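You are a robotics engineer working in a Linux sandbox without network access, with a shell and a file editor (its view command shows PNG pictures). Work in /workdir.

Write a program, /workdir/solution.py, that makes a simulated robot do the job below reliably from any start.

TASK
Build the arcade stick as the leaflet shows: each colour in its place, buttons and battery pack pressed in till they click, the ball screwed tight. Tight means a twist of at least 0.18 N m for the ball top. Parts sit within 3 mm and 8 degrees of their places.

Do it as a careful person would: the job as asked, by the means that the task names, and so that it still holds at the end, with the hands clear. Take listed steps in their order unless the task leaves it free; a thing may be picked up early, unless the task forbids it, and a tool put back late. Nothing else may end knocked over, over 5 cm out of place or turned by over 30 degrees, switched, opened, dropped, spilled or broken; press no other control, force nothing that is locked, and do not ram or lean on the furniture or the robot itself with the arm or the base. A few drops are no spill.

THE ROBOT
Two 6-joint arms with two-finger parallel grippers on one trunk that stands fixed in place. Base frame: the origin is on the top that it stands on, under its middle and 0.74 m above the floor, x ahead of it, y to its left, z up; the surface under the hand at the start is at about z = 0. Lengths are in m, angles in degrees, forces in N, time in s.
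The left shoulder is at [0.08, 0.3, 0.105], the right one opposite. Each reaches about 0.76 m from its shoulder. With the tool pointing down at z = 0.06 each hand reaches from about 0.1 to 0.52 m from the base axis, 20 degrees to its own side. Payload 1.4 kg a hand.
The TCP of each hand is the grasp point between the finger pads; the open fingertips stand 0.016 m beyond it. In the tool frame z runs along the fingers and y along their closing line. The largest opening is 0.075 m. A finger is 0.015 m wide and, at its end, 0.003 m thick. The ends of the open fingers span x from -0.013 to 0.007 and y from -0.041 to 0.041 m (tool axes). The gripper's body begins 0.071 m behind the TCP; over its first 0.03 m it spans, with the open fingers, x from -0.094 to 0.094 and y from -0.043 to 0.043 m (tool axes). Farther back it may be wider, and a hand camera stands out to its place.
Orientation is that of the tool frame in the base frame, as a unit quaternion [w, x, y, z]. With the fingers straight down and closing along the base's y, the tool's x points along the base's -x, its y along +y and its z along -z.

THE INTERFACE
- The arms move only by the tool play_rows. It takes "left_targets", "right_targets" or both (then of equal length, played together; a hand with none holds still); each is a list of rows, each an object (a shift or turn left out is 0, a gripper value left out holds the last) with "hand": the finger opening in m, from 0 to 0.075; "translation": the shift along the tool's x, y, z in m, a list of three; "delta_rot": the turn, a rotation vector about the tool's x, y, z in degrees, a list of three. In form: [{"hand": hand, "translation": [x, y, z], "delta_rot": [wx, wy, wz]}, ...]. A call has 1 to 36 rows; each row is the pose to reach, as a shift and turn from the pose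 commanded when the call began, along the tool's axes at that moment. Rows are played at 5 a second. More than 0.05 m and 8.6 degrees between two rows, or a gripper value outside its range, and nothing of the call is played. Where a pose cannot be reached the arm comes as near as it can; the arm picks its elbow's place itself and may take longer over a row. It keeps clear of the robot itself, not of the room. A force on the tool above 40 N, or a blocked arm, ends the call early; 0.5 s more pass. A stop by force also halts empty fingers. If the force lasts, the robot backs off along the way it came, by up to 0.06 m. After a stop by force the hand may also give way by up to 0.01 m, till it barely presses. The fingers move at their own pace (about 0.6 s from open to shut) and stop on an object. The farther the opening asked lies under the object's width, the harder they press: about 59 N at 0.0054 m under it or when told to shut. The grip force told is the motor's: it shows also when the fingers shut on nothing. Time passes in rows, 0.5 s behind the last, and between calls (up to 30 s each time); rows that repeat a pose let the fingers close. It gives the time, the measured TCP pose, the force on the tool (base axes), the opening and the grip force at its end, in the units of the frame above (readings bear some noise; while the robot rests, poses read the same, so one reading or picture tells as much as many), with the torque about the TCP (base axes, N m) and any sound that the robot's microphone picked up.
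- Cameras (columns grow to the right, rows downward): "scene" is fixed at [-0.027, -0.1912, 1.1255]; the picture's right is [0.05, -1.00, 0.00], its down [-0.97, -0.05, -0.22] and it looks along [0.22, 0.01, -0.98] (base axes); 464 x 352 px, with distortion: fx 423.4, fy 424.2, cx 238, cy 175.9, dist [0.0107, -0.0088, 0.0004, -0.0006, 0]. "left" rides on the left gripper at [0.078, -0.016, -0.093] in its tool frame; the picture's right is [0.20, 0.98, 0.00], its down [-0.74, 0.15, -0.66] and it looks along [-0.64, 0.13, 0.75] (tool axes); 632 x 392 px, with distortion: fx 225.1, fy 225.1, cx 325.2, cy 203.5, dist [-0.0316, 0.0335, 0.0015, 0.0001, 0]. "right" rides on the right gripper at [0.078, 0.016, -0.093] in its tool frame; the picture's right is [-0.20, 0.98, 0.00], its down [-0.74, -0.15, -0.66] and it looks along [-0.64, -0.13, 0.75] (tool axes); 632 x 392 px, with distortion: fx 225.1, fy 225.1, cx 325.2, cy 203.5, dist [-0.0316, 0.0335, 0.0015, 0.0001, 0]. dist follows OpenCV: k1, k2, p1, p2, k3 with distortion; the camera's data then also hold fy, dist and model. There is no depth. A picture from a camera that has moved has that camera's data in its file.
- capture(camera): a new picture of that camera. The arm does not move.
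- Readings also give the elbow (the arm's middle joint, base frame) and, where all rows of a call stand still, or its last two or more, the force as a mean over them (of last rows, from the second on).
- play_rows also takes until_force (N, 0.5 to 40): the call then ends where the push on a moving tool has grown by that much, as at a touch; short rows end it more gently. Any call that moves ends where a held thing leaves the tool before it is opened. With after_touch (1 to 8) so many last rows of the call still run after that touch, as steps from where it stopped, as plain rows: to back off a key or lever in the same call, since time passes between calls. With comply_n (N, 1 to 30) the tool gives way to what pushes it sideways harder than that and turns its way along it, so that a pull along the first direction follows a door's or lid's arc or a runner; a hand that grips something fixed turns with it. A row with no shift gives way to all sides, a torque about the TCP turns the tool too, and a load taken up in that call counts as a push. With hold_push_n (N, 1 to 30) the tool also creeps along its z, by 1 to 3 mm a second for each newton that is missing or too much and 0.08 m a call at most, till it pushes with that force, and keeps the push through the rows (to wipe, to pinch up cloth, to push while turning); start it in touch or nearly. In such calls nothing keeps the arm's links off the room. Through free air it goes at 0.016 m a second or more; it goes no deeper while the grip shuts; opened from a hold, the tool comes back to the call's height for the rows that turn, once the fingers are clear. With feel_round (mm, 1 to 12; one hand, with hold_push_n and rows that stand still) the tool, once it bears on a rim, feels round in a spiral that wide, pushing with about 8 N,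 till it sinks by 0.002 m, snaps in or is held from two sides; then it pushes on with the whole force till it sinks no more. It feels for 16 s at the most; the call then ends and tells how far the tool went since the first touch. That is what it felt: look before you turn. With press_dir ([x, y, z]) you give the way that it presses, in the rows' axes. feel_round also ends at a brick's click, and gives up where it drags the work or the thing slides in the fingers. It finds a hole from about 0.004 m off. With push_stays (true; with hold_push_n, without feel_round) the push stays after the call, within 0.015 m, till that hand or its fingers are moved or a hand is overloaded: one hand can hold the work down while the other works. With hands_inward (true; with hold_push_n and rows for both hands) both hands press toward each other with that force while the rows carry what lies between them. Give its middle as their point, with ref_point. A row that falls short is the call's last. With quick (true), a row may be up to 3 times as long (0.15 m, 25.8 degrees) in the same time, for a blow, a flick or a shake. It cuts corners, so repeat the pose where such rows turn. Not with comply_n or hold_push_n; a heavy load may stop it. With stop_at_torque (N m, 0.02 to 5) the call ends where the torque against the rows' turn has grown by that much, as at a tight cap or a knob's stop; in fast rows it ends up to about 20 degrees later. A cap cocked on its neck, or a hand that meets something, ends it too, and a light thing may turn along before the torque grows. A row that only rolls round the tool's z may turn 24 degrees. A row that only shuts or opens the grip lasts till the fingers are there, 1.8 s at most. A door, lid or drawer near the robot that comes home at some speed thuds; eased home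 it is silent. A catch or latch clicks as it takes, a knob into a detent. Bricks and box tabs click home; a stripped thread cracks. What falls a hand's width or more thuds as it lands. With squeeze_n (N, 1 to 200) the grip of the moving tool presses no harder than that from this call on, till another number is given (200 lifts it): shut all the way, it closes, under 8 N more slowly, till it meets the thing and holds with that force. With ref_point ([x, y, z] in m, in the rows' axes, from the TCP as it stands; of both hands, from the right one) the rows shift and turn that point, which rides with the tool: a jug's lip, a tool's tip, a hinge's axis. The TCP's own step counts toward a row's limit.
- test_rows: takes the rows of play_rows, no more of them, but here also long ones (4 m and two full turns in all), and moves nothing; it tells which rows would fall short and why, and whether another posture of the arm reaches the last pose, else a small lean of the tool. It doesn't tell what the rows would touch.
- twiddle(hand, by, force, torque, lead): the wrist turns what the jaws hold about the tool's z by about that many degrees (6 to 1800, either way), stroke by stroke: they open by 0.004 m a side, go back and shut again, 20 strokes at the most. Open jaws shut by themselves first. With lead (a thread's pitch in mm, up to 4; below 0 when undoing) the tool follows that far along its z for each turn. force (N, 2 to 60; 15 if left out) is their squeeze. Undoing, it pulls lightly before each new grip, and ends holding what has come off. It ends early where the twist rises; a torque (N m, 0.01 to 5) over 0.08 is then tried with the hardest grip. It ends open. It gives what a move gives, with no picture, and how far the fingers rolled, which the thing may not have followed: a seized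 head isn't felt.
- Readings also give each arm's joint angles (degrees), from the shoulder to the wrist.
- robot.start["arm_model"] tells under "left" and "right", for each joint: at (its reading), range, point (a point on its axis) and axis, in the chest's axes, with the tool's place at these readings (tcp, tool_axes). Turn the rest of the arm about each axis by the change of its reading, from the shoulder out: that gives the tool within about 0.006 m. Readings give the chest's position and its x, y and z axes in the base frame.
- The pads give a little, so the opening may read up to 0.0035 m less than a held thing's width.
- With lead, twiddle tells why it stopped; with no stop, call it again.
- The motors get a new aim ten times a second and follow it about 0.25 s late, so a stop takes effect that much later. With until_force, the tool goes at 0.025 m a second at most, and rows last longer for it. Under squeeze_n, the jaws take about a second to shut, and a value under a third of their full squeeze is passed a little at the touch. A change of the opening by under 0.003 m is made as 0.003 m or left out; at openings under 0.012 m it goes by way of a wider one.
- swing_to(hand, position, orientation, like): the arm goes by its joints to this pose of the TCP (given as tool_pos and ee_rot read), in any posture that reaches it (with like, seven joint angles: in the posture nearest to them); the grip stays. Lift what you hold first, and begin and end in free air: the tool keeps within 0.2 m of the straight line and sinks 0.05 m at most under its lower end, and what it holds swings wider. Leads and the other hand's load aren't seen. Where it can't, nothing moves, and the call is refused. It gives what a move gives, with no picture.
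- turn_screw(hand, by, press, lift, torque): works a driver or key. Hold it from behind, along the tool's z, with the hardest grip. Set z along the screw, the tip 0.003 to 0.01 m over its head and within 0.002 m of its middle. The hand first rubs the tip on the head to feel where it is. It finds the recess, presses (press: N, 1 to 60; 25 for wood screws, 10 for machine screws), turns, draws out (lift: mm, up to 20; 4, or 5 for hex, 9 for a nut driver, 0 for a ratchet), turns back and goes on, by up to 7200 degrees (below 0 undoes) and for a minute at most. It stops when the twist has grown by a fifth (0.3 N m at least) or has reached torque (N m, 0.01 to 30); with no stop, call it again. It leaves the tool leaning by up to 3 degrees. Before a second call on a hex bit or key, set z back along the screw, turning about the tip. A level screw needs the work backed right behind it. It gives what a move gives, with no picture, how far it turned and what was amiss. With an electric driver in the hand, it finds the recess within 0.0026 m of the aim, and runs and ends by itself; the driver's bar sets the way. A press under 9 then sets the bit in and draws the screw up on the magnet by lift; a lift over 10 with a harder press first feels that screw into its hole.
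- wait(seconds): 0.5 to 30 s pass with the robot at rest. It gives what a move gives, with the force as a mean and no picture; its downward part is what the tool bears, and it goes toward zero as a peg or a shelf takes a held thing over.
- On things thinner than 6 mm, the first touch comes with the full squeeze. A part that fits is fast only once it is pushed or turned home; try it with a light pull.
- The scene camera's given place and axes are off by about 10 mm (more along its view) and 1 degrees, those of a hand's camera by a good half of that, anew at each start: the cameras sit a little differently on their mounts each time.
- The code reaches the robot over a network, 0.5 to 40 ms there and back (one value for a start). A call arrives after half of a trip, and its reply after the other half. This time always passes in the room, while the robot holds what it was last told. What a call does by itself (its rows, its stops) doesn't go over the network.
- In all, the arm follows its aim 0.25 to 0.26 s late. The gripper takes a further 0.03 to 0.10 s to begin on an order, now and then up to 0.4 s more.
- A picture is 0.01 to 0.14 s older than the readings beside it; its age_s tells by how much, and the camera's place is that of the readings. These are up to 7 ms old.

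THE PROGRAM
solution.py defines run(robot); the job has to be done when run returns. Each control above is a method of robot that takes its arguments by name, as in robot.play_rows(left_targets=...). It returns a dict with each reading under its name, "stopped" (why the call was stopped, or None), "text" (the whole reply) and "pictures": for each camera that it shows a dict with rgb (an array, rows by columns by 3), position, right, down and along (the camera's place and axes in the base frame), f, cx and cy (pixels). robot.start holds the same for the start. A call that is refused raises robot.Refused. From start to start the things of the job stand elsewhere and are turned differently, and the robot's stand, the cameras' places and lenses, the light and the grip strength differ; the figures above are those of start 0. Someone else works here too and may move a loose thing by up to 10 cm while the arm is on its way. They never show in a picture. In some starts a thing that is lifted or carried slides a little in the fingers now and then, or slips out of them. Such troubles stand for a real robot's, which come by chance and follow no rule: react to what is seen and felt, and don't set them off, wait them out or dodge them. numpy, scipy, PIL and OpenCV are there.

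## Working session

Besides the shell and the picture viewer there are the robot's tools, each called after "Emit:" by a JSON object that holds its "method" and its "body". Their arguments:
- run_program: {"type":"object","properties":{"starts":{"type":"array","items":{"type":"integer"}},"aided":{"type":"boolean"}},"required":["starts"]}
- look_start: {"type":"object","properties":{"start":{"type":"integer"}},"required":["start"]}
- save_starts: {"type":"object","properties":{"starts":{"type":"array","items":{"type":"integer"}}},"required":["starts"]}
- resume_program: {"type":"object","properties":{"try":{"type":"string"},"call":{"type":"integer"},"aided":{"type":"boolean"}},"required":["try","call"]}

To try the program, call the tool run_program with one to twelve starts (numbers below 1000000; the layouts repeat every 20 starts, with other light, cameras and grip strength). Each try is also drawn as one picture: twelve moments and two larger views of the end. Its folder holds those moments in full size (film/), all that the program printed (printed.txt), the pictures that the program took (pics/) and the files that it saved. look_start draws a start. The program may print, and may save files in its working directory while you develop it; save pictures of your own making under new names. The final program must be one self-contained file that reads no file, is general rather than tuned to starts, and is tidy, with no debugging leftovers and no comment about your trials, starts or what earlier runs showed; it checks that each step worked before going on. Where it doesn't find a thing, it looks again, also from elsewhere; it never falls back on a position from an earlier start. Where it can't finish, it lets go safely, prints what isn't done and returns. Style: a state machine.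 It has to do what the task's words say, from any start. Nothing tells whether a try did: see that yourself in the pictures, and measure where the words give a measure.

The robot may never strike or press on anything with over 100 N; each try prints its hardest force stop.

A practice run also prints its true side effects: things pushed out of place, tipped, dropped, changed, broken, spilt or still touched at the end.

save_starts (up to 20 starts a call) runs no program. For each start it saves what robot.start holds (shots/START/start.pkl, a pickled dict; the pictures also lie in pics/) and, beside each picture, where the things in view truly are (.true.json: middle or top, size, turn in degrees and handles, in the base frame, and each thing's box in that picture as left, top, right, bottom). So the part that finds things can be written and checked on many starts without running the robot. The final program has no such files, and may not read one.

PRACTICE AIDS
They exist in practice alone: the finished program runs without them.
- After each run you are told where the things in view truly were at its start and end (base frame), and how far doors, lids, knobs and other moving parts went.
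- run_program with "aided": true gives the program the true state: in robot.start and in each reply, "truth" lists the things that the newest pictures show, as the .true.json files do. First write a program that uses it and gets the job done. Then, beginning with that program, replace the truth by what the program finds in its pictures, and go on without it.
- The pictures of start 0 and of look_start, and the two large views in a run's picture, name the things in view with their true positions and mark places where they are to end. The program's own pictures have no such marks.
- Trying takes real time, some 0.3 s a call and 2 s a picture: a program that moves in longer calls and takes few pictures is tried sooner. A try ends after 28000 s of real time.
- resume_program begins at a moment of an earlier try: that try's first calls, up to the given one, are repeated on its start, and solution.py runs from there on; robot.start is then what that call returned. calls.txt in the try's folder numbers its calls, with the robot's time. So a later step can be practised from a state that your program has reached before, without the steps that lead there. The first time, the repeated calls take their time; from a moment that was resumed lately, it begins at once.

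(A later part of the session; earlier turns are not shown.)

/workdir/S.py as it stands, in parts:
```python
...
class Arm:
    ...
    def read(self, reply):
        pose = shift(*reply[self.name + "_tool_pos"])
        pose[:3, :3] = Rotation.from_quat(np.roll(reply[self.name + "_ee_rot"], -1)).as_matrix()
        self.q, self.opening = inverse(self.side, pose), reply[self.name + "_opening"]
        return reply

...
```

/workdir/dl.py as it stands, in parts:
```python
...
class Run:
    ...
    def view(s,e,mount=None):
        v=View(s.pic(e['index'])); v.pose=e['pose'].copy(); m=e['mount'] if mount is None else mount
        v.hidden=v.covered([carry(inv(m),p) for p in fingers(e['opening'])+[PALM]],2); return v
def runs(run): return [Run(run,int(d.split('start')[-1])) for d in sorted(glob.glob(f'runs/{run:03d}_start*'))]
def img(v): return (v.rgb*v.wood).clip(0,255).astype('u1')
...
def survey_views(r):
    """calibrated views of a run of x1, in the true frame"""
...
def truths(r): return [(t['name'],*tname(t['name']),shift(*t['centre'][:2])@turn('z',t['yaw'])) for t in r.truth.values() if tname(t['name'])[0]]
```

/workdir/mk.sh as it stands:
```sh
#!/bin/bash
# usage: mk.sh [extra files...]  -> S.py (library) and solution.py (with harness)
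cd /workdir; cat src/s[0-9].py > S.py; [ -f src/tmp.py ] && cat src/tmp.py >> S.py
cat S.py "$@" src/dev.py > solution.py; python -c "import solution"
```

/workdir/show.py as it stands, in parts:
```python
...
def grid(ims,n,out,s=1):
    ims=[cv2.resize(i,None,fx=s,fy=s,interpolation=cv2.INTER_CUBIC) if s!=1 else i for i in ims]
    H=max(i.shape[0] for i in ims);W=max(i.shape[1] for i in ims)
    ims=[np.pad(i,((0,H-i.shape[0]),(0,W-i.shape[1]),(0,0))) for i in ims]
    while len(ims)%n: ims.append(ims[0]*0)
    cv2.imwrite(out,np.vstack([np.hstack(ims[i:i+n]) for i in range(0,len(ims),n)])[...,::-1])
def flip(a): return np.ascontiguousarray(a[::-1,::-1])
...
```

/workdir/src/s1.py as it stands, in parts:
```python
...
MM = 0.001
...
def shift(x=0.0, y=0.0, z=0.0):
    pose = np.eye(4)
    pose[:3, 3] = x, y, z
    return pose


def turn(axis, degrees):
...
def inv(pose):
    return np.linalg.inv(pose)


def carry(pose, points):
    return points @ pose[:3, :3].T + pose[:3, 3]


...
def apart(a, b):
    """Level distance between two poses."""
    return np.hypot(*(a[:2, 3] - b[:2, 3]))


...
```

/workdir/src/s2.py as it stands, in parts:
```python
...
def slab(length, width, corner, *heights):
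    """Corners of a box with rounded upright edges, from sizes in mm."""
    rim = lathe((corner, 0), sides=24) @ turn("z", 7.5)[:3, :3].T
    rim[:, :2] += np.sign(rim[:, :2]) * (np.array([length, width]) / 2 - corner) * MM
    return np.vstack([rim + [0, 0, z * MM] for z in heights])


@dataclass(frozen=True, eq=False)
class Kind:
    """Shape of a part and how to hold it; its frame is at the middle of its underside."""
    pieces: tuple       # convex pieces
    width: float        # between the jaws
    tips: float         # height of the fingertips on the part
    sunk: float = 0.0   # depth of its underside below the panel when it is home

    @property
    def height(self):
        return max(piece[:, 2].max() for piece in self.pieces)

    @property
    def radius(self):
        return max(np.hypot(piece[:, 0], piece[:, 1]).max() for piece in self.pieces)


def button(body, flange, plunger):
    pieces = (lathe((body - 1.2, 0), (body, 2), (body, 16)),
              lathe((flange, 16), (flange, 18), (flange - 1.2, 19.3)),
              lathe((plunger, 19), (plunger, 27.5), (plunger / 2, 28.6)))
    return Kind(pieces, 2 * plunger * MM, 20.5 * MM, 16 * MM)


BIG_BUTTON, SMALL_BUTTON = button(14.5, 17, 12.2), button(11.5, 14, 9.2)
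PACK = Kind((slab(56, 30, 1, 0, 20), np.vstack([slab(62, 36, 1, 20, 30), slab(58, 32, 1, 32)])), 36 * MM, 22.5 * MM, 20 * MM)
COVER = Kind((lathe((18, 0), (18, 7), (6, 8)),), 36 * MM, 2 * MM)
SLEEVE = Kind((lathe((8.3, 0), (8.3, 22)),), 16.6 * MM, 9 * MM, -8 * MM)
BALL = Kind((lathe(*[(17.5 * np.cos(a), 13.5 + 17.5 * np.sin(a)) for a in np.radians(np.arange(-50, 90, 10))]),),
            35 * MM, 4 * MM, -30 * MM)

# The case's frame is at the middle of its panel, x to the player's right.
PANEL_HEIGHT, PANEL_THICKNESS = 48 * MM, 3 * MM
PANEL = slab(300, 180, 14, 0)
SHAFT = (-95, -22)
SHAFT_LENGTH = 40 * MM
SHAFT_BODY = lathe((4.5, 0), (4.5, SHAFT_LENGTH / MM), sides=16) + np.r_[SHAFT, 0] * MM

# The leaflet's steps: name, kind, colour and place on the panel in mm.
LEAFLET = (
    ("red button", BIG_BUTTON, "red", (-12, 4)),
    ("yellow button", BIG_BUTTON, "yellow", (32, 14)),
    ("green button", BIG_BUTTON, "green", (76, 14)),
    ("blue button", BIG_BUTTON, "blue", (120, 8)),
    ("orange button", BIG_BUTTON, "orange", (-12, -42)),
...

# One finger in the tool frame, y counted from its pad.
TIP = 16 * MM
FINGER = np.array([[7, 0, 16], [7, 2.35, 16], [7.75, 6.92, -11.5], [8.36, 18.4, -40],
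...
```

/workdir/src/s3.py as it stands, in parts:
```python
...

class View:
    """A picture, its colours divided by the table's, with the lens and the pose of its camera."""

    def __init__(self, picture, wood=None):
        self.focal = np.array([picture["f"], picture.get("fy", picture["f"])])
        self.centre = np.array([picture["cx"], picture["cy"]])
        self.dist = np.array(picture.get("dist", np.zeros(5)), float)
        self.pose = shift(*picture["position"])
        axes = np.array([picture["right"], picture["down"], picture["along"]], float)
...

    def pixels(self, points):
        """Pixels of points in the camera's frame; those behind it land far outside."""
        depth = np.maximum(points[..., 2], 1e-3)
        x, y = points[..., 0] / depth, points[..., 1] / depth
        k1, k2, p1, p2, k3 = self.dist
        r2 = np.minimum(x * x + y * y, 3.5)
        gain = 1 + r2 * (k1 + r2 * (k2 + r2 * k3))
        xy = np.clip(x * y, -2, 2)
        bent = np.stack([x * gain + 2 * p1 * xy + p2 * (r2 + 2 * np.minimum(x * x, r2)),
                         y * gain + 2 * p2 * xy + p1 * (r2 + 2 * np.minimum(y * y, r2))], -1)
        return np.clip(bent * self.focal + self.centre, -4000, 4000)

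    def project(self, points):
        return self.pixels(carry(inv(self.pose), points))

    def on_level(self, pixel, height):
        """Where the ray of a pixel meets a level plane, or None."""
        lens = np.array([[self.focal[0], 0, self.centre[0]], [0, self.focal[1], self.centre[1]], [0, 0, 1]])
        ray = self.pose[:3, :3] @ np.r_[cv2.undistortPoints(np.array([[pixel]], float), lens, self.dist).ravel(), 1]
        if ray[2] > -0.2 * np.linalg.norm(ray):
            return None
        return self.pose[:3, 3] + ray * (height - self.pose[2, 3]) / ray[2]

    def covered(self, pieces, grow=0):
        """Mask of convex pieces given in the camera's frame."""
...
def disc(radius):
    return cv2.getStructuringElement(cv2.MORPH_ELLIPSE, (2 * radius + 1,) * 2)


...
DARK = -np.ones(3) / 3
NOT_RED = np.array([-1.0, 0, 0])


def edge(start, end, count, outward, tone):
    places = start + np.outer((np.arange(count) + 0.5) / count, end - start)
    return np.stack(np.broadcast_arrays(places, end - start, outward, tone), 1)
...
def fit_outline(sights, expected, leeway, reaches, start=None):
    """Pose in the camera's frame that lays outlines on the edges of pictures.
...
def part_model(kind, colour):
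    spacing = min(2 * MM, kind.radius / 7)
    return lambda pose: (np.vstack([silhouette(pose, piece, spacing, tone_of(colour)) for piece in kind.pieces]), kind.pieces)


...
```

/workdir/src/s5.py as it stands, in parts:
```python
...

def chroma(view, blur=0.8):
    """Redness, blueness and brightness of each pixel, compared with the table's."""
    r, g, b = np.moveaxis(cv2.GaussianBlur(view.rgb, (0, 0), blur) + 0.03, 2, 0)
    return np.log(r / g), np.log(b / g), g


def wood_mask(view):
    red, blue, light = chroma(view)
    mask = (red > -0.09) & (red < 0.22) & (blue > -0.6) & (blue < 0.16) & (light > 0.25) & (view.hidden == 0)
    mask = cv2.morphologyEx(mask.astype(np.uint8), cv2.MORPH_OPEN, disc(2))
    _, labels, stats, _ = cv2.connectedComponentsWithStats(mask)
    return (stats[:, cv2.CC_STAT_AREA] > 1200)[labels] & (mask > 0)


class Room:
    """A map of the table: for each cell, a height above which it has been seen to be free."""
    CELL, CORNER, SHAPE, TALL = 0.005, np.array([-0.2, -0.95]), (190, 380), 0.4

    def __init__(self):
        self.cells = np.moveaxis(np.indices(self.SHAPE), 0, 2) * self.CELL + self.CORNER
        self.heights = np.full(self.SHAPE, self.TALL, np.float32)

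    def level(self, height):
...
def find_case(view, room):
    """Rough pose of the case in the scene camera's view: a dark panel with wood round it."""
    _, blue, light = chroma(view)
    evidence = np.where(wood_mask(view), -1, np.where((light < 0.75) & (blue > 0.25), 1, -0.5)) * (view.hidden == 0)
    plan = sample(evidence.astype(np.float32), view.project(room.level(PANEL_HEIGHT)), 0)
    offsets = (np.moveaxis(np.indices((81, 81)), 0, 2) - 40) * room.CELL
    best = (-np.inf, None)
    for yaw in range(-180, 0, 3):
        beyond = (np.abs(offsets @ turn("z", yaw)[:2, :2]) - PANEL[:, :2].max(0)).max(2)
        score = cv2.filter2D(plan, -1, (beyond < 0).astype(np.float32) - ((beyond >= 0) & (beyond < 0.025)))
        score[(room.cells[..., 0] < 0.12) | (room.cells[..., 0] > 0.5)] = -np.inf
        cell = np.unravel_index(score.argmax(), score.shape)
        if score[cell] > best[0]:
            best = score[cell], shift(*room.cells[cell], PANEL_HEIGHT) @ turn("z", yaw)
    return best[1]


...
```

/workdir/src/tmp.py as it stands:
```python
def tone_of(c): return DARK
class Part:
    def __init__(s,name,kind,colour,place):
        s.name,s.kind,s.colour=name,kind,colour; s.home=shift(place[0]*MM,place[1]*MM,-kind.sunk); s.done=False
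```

View /workdir/v/a.png

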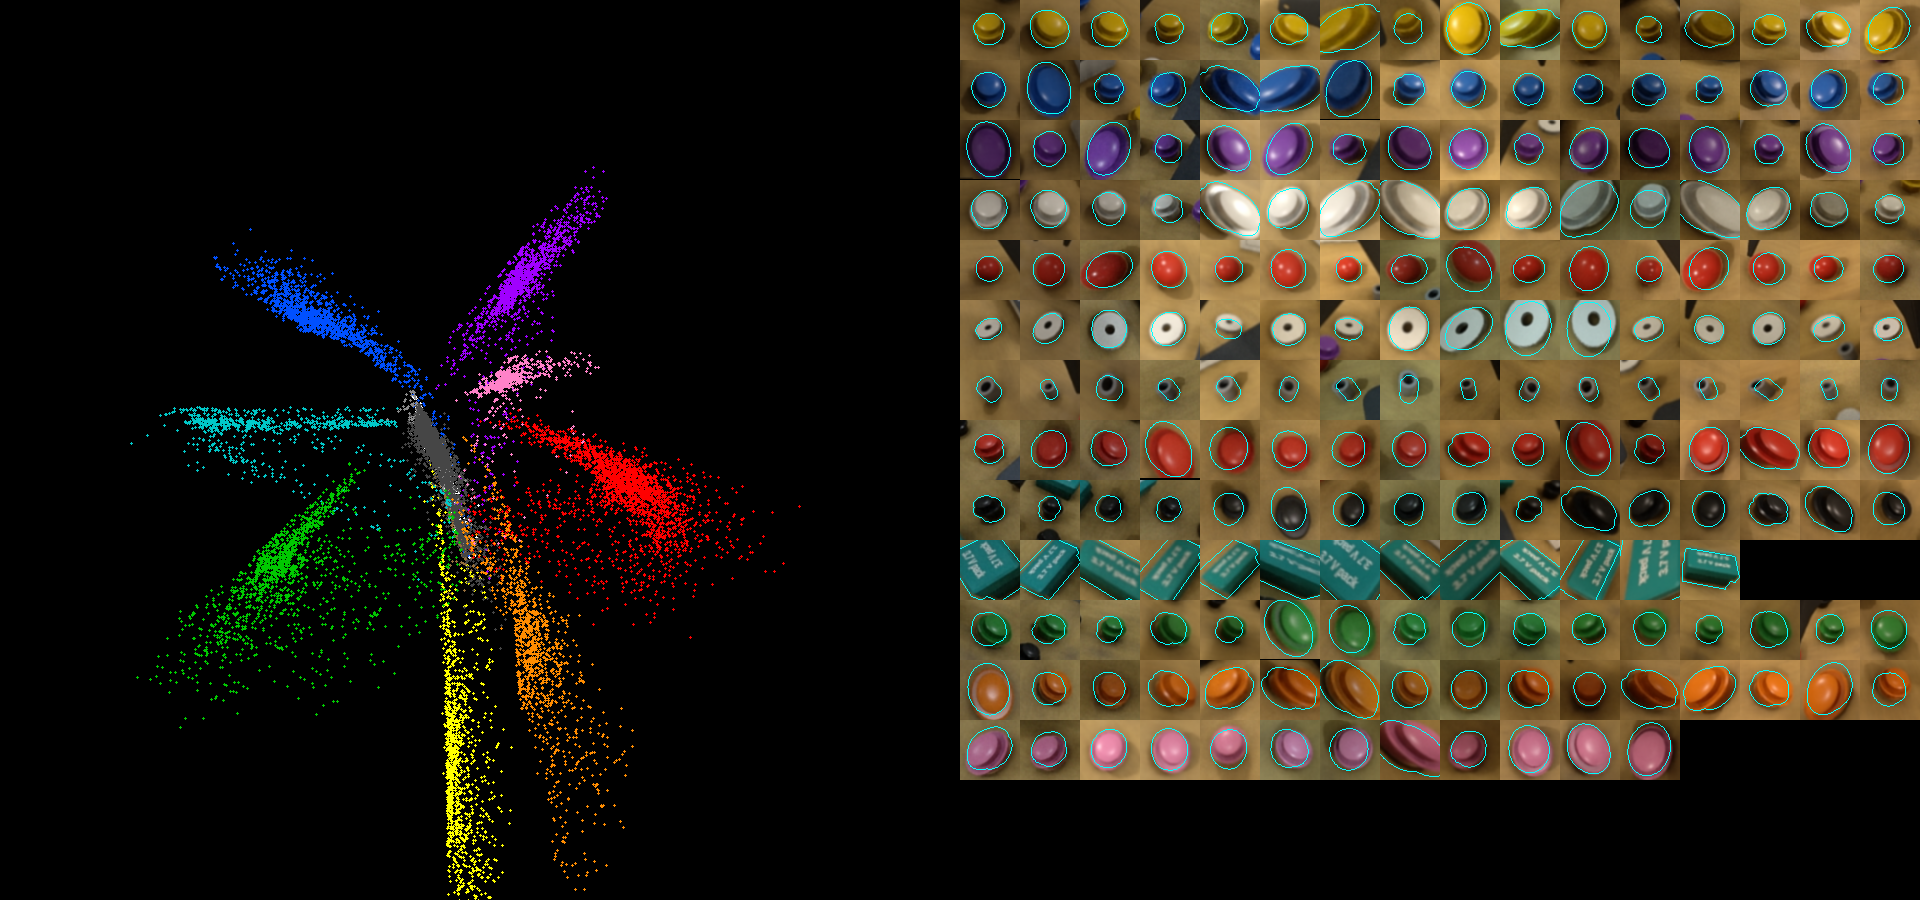

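```bash
cd /workdir && rm src/tmp.py && python - <<'E'
s=open('src/s3.py').read()
s=s.replace('''NOT_RED = np.array([-1.0, 0, 0])
''','''NOT_RED = np.array([-1.0, 0, 0])
TONES = {"red": (0.55, -0.65, -0.1), "yellow": (0.25, 0.3, -0.7), "green": (-0.8, 0.55, 0), "blue": (-0.75, 0, 0.45),
         "orange": (0.55, -0.1, -0.6), "purple": (0, -0.8, 0.5), "pink": (0.1, -0.75, 0.65), "teal": (-0.8, 0.35, 0.15),
         "white": (-0.45, 0, 0.8), "grey": (-1, 0, 0.6), "black": DARK}
''').replace("tone_of(colour)","np.array(TONES[colour])")
open('src/s3.py','w').write(s)
s=open('src/s5.py').read()
a=s.index('def chroma'); b=s.index('class Room')
s=s[:a]+s[b:]
open('src/s5.py','w').write(s)
s=open('src/s2.py').read()
s=s.replace('''
# One finger in''','''

class Part:
    """One of the kit's parts: where it belongs, and where it was last seen."""

    def __init__(self, name, kind, colour, place):
        self.name, self.kind, self.colour = name, kind, colour
        self.home = shift(place[0] * MM, place[1] * MM, -kind.sunk)
        self.pose = self.last_seen = None
        self.done = False


# One finger in''')
open('src/s2.py','w').write(s)
s=open('src/s3.py').read()
s=s.replace('''    def pixels(self, points):''','''    @functools.cached_property
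    def colours(self):
        """Masks of the table and of the kit's colours; white, grey and black share one."""
        r, g, b = np.moveaxis(cv2.GaussianBlur(self.rgb, (0, 0), 0.8) + 0.03, 2, 0)
        red, blue = np.log(r / g), np.log(b / g)
        hue, strength = np.degrees(np.arctan2(blue - NEUTRAL[1], red - NEUTRAL[0])), np.hypot(red - NEUTRAL[0], blue - NEUTRAL[1])
        masks = {name: ((hue - low) % 360 < high - low) & (strength > least) for name, (low, high, least) in HUES.items()}
        masks["wood"] = (red > -0.09) & (red < 0.22) & (blue > -0.6) & (blue < 0.15) & (g > 0.28)
        masks["plain"] = ((strength < 0.3) | ((g < 0.28) & (strength < 0.7))) & ~masks["wood"]
        return masks

    def table(self):
        """Mask of the wider stretches of wood."""
        mask = cv2.morphologyEx((self.colours["wood"] & (self.hidden == 0)).astype(np.uint8), cv2.MORPH_OPEN, disc(2))
        _, labels, stats, _ = cv2.connectedComponentsWithStats(mask)
        return (stats[:, cv2.CC_STAT_AREA] > 1200)[labels] & (mask > 0)

    def pixels(self, points):''')
s=s.replace('''class View:''','''NEUTRAL = (-0.16, 0.42)   # log(red / green) and log(blue / green) of a grey thing, the table's taken off
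HUES = {"red": (-44, 8, 0.6), "pink": (8, 43, 0.36), "purple": (43, 85, 0.5), "blue": (105, 156, 0.45), "teal": (156, 200, 0.45),
        "green": (200, 252, 0.55), "yellow": (262, 285, 1.15), "orange": (285, 316, 1.05)}


class View:''')
s+='''
@dataclass
class Sighting:
    kind: Kind
    colour: str
    pose: np.ndarray
    score: float


def family(colour):
    return colour if colour in HUES else "plain"


def judge(view, kind, colour, fit):
    """How well a fitted part explains the picture, from 0 to 1, and the share of wood round it."""
    mask = view.covered([carry(fit.pose, piece) for piece in kind.pieces])
    shown = view.hidden == 0
    inside, ring = (cv2.erode(mask, disc(2)) > 0) & shown, (cv2.dilate(mask, disc(5)) > cv2.dilate(mask, disc(2))) & shown
    if inside.sum() < 15 or ring.sum() < 15 or fit.hits < 10:
        return 0.0, 0.0
    own = view.colours[family(colour)]
    low, high = {"white": (0.8, 9), "grey": (0.35, 1.3), "black": (0, 0.6)}.get(colour, (0, 9))
    fill = own[inside].mean() * (low < np.percentile(view.rgb[inside, 1], 70) < high)
    return fit.share * min(1, fill / 0.6), view.colours["wood"][ring].mean()


def fit_standing(view, kind, colour, pose, reaches=(8, 5, 3, 2)):
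    """Fits a part that stands near a pose."""
    leeway = [0.01, 0.01, 0.002, 0.3, 0.3, 15 if kind is PACK else 0.01]
    return fit_outline([(view, part_model(kind, colour))], inv(view.pose) @ pose, leeway, reaches)


def detect(view, wanted, ignore):
    """Sightings of the wanted (kind, colour) pairs on the table; ignore masks what is known to be no loose part."""
    found = []
    for name in {family(colour) for _, colour in wanted}:
        mask = cv2.morphologyEx((view.colours[name] & (view.hidden == 0) & ~ignore).astype(np.uint8), cv2.MORPH_CLOSE, disc(2))
        count, labels, stats, middles = cv2.connectedComponentsWithStats(cv2.morphologyEx(mask, cv2.MORPH_OPEN, disc(2)))
        for index in range(1, count):
            rivals = []
            for kind, colour in (pair for pair in wanted if family(pair[1]) == name):
                place = view.on_level(middles[index], 0.55 * kind.height)
                if place is None or np.linalg.norm(place - view.pose[:3, 3]) > 0.45:
                    continue
                for yaw in range(0, 180, 30) if kind is PACK else (0,):
                    pose = shift(*place[:2]) @ turn("z", yaw)
                    area = view.covered([carry(inv(view.pose) @ pose, piece) for piece in kind.pieces]).sum()
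                    if 0.3 * area < stats[index, cv2.CC_STAT_AREA] < 1.5 * area:
                        fit = fit_standing(view, kind, colour, pose)
                        score, wood = judge(view, kind, colour, fit)
                        pose = view.pose @ fit.pose
                        rivals.append(Sighting(kind, colour, pose, score * min(1, wood / 0.6) * (abs(pose[2, 3]) < 0.008)))
            if rivals:
                best = max(rivals, key=lambda rival: rival.score)
                best.margin = best.score - max([rival.score for rival in rivals if rival.kind is not best.kind], default=0)
                found.append(best)
    return found

'''
open('src/s3.py','w').write(s)
s=open('src/s5.py').read()
s=s.replace('''    _, blue, light = chroma(view)
    evidence = np.where(wood_mask(view), -1, np.where((light < 0.75) & (blue > 0.25), 1, -0.5)) * (view.hidden == 0)
''','''    dark = (view.rgb[..., 1] < 0.75) & (view.rgb[..., 2] > 1.3 * view.rgb[..., 1])
    evidence = np.where(view.colours["wood"], -1, np.where(dark, 1, -0.5)) * (view.hidden == 0)
''')
open('src/s5.py','w').write(s)
E
./mk.sh src/x1.py
cat > t.py <<'E'
from dl import *
import time
W={(k,c) for _,k,c,_ in LEAFLET}; G={}; bad=[]; crops=[]; KN={BIG_BUTTON:'big',SMALL_BUTTON:'small',PACK:'pack',COVER:'cover',SLEEVE:'sleeve',BALL:'ball'}; t0=time.time(); n=0
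for r in runs(9):
    V,case=survey_views(r); TR=truths(r)
    for v in V:
        ign=v.covered([carry(inv(v.pose)@case,slab(300,180,14,0,-48))],3)>0; n+=1
        for s in detect(v,W,ign):
            near=[t for t in TR if apart(t[3],s.pose)<.015]
            if near and near[0][1]==s.colour and near[0][2] is s.kind: G.setdefault(near[0][0],[]).append([s.score,s.margin,apart(near[0][3],s.pose)*1e3,s.pose[2,3]*1e3])
            elif s.score>.35:
                bad.append((r.st,KN[s.kind],s.colour,round(s.score,2),round(s.margin,2),s.pose[:2,3].round(2).tolist(),near[0][0] if near else None))
                x,y=v.project(s.pose[:3,3]+[0,0,.01]).astype(int).clip(0,[631,391]); crops.append(flip(np.pad(img(v),((40,40),(40,40),(0,0)))[y:y+80,x:x+80]))
print((time.time()-t0)/n)
for k,a in G.items(): a=np.array(a); print(k,len(a),'score',np.percentile(a[:,0],[10,25,50,90]),'margin',np.percentile(a[:,1],[10,50]),'err',np.percentile(a[a[:,0]>.5,2],[50,90]),'z',np.percentile(a[a[:,0]>.5,3],[10,50,90]))
for b in bad: print(b)
if crops: grid(crops,10,'v/a.png',2)
E
python t.py
```

```text
0.3562501516747982
blue arcade button 38 score [0.63 0.65 0.71 0.83] margin [0.63 0.71] err [2.52 4.97] z [-1.83 -0.45  0.63]
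yellow arcade button 33 score [0.48 0.55 0.59 0.78] margin [0.48 0.59] err [2.84 7.1 ] z [-2.82 -1.27  0.64]
purple arcade button 45 score [0.49 0.65 0.7  0.96] margin [0.49 0.7 ] err [2.34 5.2 ] z [-1.67 -0.19  1.  ]
white arcade button 25 score [0.77 0.82 0.86 0.95] margin [0.03 0.17] err [2.97 6.49] z [-1.36 -0.07  0.88]
ball top 25 score [0.91 1.   1.   1.  ] margin [0.11 0.36] err [ 5.94 11.08] z [-4.44 -3.51 -1.75]
lever sleeve 27 score [0.83 0.94 1.   1.  ] margin [0.63 0.8 ] err [3.26 6.77] z [-1.96 -0.88 -0.05]
dust cover 33 score [0.56 0.63 0.71 1.  ] margin [0.01 0.14] err [4.09 9.35] z [-1.57 -0.9   0.12]
red arcade button 25 score [0.57 0.64 0.67 0.86] margin [0.01 0.07] err [4.58 7.17] z [-3.   -1.55 -0.14]
battery pack 32 score [0.52 0.73 0.88 0.97] margin [0.52 0.88] err [ 7.32 11.45] z [-4.82 -3.53 -1.65]
small black button 67 score [0.66 0.71 0.77 0.94] margin [0.53 0.74] err [4.29 7.7 ] z [-2.35 -1.75 -0.36]
green arcade button 32 score [0.59 0.64 0.71 0.84] margin [0.59 0.71] err [4.95 7.61] z [-2.65 -1.43 -0.64]
orange arcade button 24 score [0.43 0.59 0.65 0.76] margin [0.43 0.65] err [4.9  8.93] z [-1.75 -0.61  0.85]
pink arcade button 26 score [0.42 0.65 0.78 0.94] margin [0.42 0.78] err [3.45 7.3 ] z [-1.24 -0.12  2.52]
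(100, 'cover', 'white', np.float64(0.83), np.float64(0.03), [0.26, -0.06], None)
(100, 'cover', 'white', np.float64(1.0), np.float64(0.13), [0.24, -0.07], 'white arcade button')
(100, 'big', 'white', np.float64(0.37), np.float64(0.02), [0.35, -0.24], 'dust cover')
(100, 'small', 'black', np.float64(0.48), np.float64(0.17), [0.06, -0.21], None)
(100, 'big', 'white', np.float64(0.46), np.float64(0.11), [0.34, -0.23], 'dust cover')
(100, 'big', 'white', np.float64(0.94), np.float64(0.94), [0.47, -0.3], None)
(100, 'big', 'blue', np.float64(0.4), np.float64(0.4), [0.16, -0.11], None)
(100, 'ball', 'red', np.float64(0.79), np.float64(0.1), [0.26, -0.53], 'red arcade button')
(100, 'cover', 'white', np.float64(0.83), np.float64(0.02), [0.25, -0.05], None)
(100, 'ball', 'red', np.float64(0.95), np.float64(0.05), [0.26, -0.53], 'red arcade button')
(103, 'big', 'white', np.float64(0.53), np.float64(0.53), [0.47, 0.06], None)
(103, 'cover', 'white', np.float64(0.57), np.float64(0.57), [0.48, -0.07], None)
(103, 'cover', 'white', np.float64(0.83), np.float64(0.06), [0.21, 0.25], 'white arcade button')
(103, 'sleeve', 'grey', np.float64(0.62), np.float64(0.62), [0.38, 0.35], None)
(103, 'ball', 'red', np.float64(1.0), np.float64(0.18), [0.38, -0.26], 'red arcade button')
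(103, 'big', 'red', np.float64(0.9), np.float64(0.13), [0.39, 0.25], 'ball top')
(103, 'sleeve', 'grey', np.float64(0.69), np.float64(0.69), [0.3, -0.26], 'small black button')
(103, 'ball', 'red', np.float64(1.0), np.float64(0.04), [0.37, -0.26], 'red arcade button')
(103, 'cover', 'white', np.float64(0.73), np.float64(0.39), [0.33, 0.19], None)
(103, 'cover', 'white', np.float64(0.68), np.float64(0.43), [0.23, 0.28], None)
(103, 'ball', 'red', np.float64(1.0), np.float64(0.19), [0.4, 0.26], None)
(107, 'big', 'white', np.float64(0.36), np.float64(0.09), [0.06, 0.2], None)
(107, 'cover', 'white', np.float64(0.83), np.float64(0.06), [0.24, 0.06], 'white arcade button')
(107, 'cover', 'white', np.float64(1.0), np.float64(0.26), [0.25, 0.07], None)
(107, 'ball', 'red', np.float64(0.74), np.float64(0.02), [0.27, -0.44], 'red arcade button')
(107, 'big', 'yellow', np.float64(0.43), np.float64(0.43), [0.08, -0.09], None)
(107, 'ball', 'red', np.float64(0.92), np.float64(0.38), [0.27, -0.45], 'red arcade button')
(107, 'ball', 'red', np.float64(0.91), np.float64(0.12), [0.27, -0.45], 'red arcade button')
(107, 'ball', 'red', np.float64(1.0), np.float64(0.08), [0.27, -0.44], 'red arcade button')
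(107, 'cover', 'white', np.float64(0.39), np.float64(0.16), [0.18, 0.12], None)
(107, 'cover', 'white', np.float64(0.98), np.float64(0.18), [0.24, 0.07], 'white arcade button')
(107, 'cover', 'white', np.float64(0.43), np.float64(0.09), [0.39, 0.18], None)
(109, 'cover', 'white', np.float64(1.0), np.float64(0.0), [0.25, 0.04], 'white arcade button')
(109, 'cover', 'white', np.float64(1.0), np.float64(0.08), [0.25, 0.04], 'white arcade button')
(109, 'big', 'white', np.float64(0.52), np.float64(0.12), [0.4, -0.04], 'dust cover')
(109, 'big', 'white', np.float64(0.77), np.float64(0.07), [0.41, -0.04], 'dust cover')
(109, 'cover', 'white', np.float64(0.75), np.float64(0.32), [0.25, 0.06], None)
(109, 'big', 'white', np.float64(0.45), np.float64(0.45), [0.48, -0.09], None)
(109, 'big', 'white', np.float64(0.5), np.float64(0.07), [0.47, -0.22], None)
(109, 'ball', 'red', np.float64(0.87), np.float64(0.16), [0.24, -0.45], 'red arcade button')
(109, 'ball', 'red', np.float64(0.9), np.float64(0.06), [0.24, -0.45], 'red arcade button')
(109, 'ball', 'red', np.float64(0.92), np.float64(0.22), [0.24, -0.45], 'red arcade button')
(109, 'ball', 'red', np.float64(0.42), np.float64(0.15), [0.24, -0.44], 'red arcade button')
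(111, 'ball', 'red', np.float64(0.71), np.float64(0.07), [0.24, -0.24], 'red arcade button')
(111, 'small', 'black', np.float64(0.35), np.float64(0.35), [0.31, 0.12], None)
(111, 'cover', 'white', np.float64(0.47), np.float64(0.17), [0.39, 0.38], None)
(111, 'ball', 'red', np.float64(1.0), np.float64(0.07), [0.24, -0.23], 'red arcade button')
(111, 'ball', 'red', np.float64(0.82), np.float64(0.14), [0.24, -0.24], 'red arcade button')
(111, 'ball', 'red', np.float64(0.9), np.float64(0.26), [0.24, -0.23], 'red arcade button')
(111, 'sleeve', 'grey', np.float64(0.6), np.float64(0.6), [0.04, -0.01], None)
(111, 'cover', 'white', np.float64(0.78), np.float64(0.11), [0.35, 0.2], None)
(111, 'sleeve', 'grey', np.float64(1.0), np.float64(0.52), [0.38, 0.27], None)
(111, 'ball', 'red', np.float64(0.53), np.float64(0.21), [0.24, -0.24], 'red arcade button')
(117, 'cover', 'white', np.float64(0.86), np.float64(0.05), [0.27, 0.04], 'white arcade button')
(117, 'cover', 'white', np.float64(0.89), np.float64(0.19), [0.25, 0.04], 'white arcade button')
(117, 'small', 'black', np.float64(0.76), np.float64(0.09), [0.06, -0.2], None)
(117, 'cover', 'white', np.float64(1.0), np.float64(0.07), [0.26, 0.04], 'white arcade button')
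(117, 'big', 'white', np.float64(0.65), np.float64(0.0), [0.33, -0.02], 'dust cover')
(117, 'cover', 'white', np.float64(0.86), np.float64(0.03), [0.26, 0.04], 'white arcade button')
(117, 'cover', 'white', np.float64(0.43), np.float64(0.07), [0.37, 0.16], None)
(117, 'sleeve', 'grey', np.float64(0.38), np.float64(0.09), [0.09, -0.22], None)
(117, 'big', 'yellow', np.float64(0.36), np.float64(0.36), [0.12, -0.05], None)
(117, 'big', 'white', np.float64(0.68), np.float64(0.12), [0.46, -0.33], None)
(117, 'ball', 'red', np.float64(1.0), np.float64(0.04), [0.25, -0.43], 'red arcade button')
(117, 'ball', 'red', np.float64(0.91), np.float64(0.07), [0.25, -0.43], 'red arcade button')
(117, 'sleeve', 'grey', np.float64(0.54), np.float64(0.54), [0.31, -0.37], None)
(117, 'pack', 'teal', np.float64(0.72), np.float64(0.72), [0.51, -0.44], None)
(117, 'cover', 'white', np.float64(0.86), np.float64(0.08), [0.27, 0.04], 'white arcade button')
```

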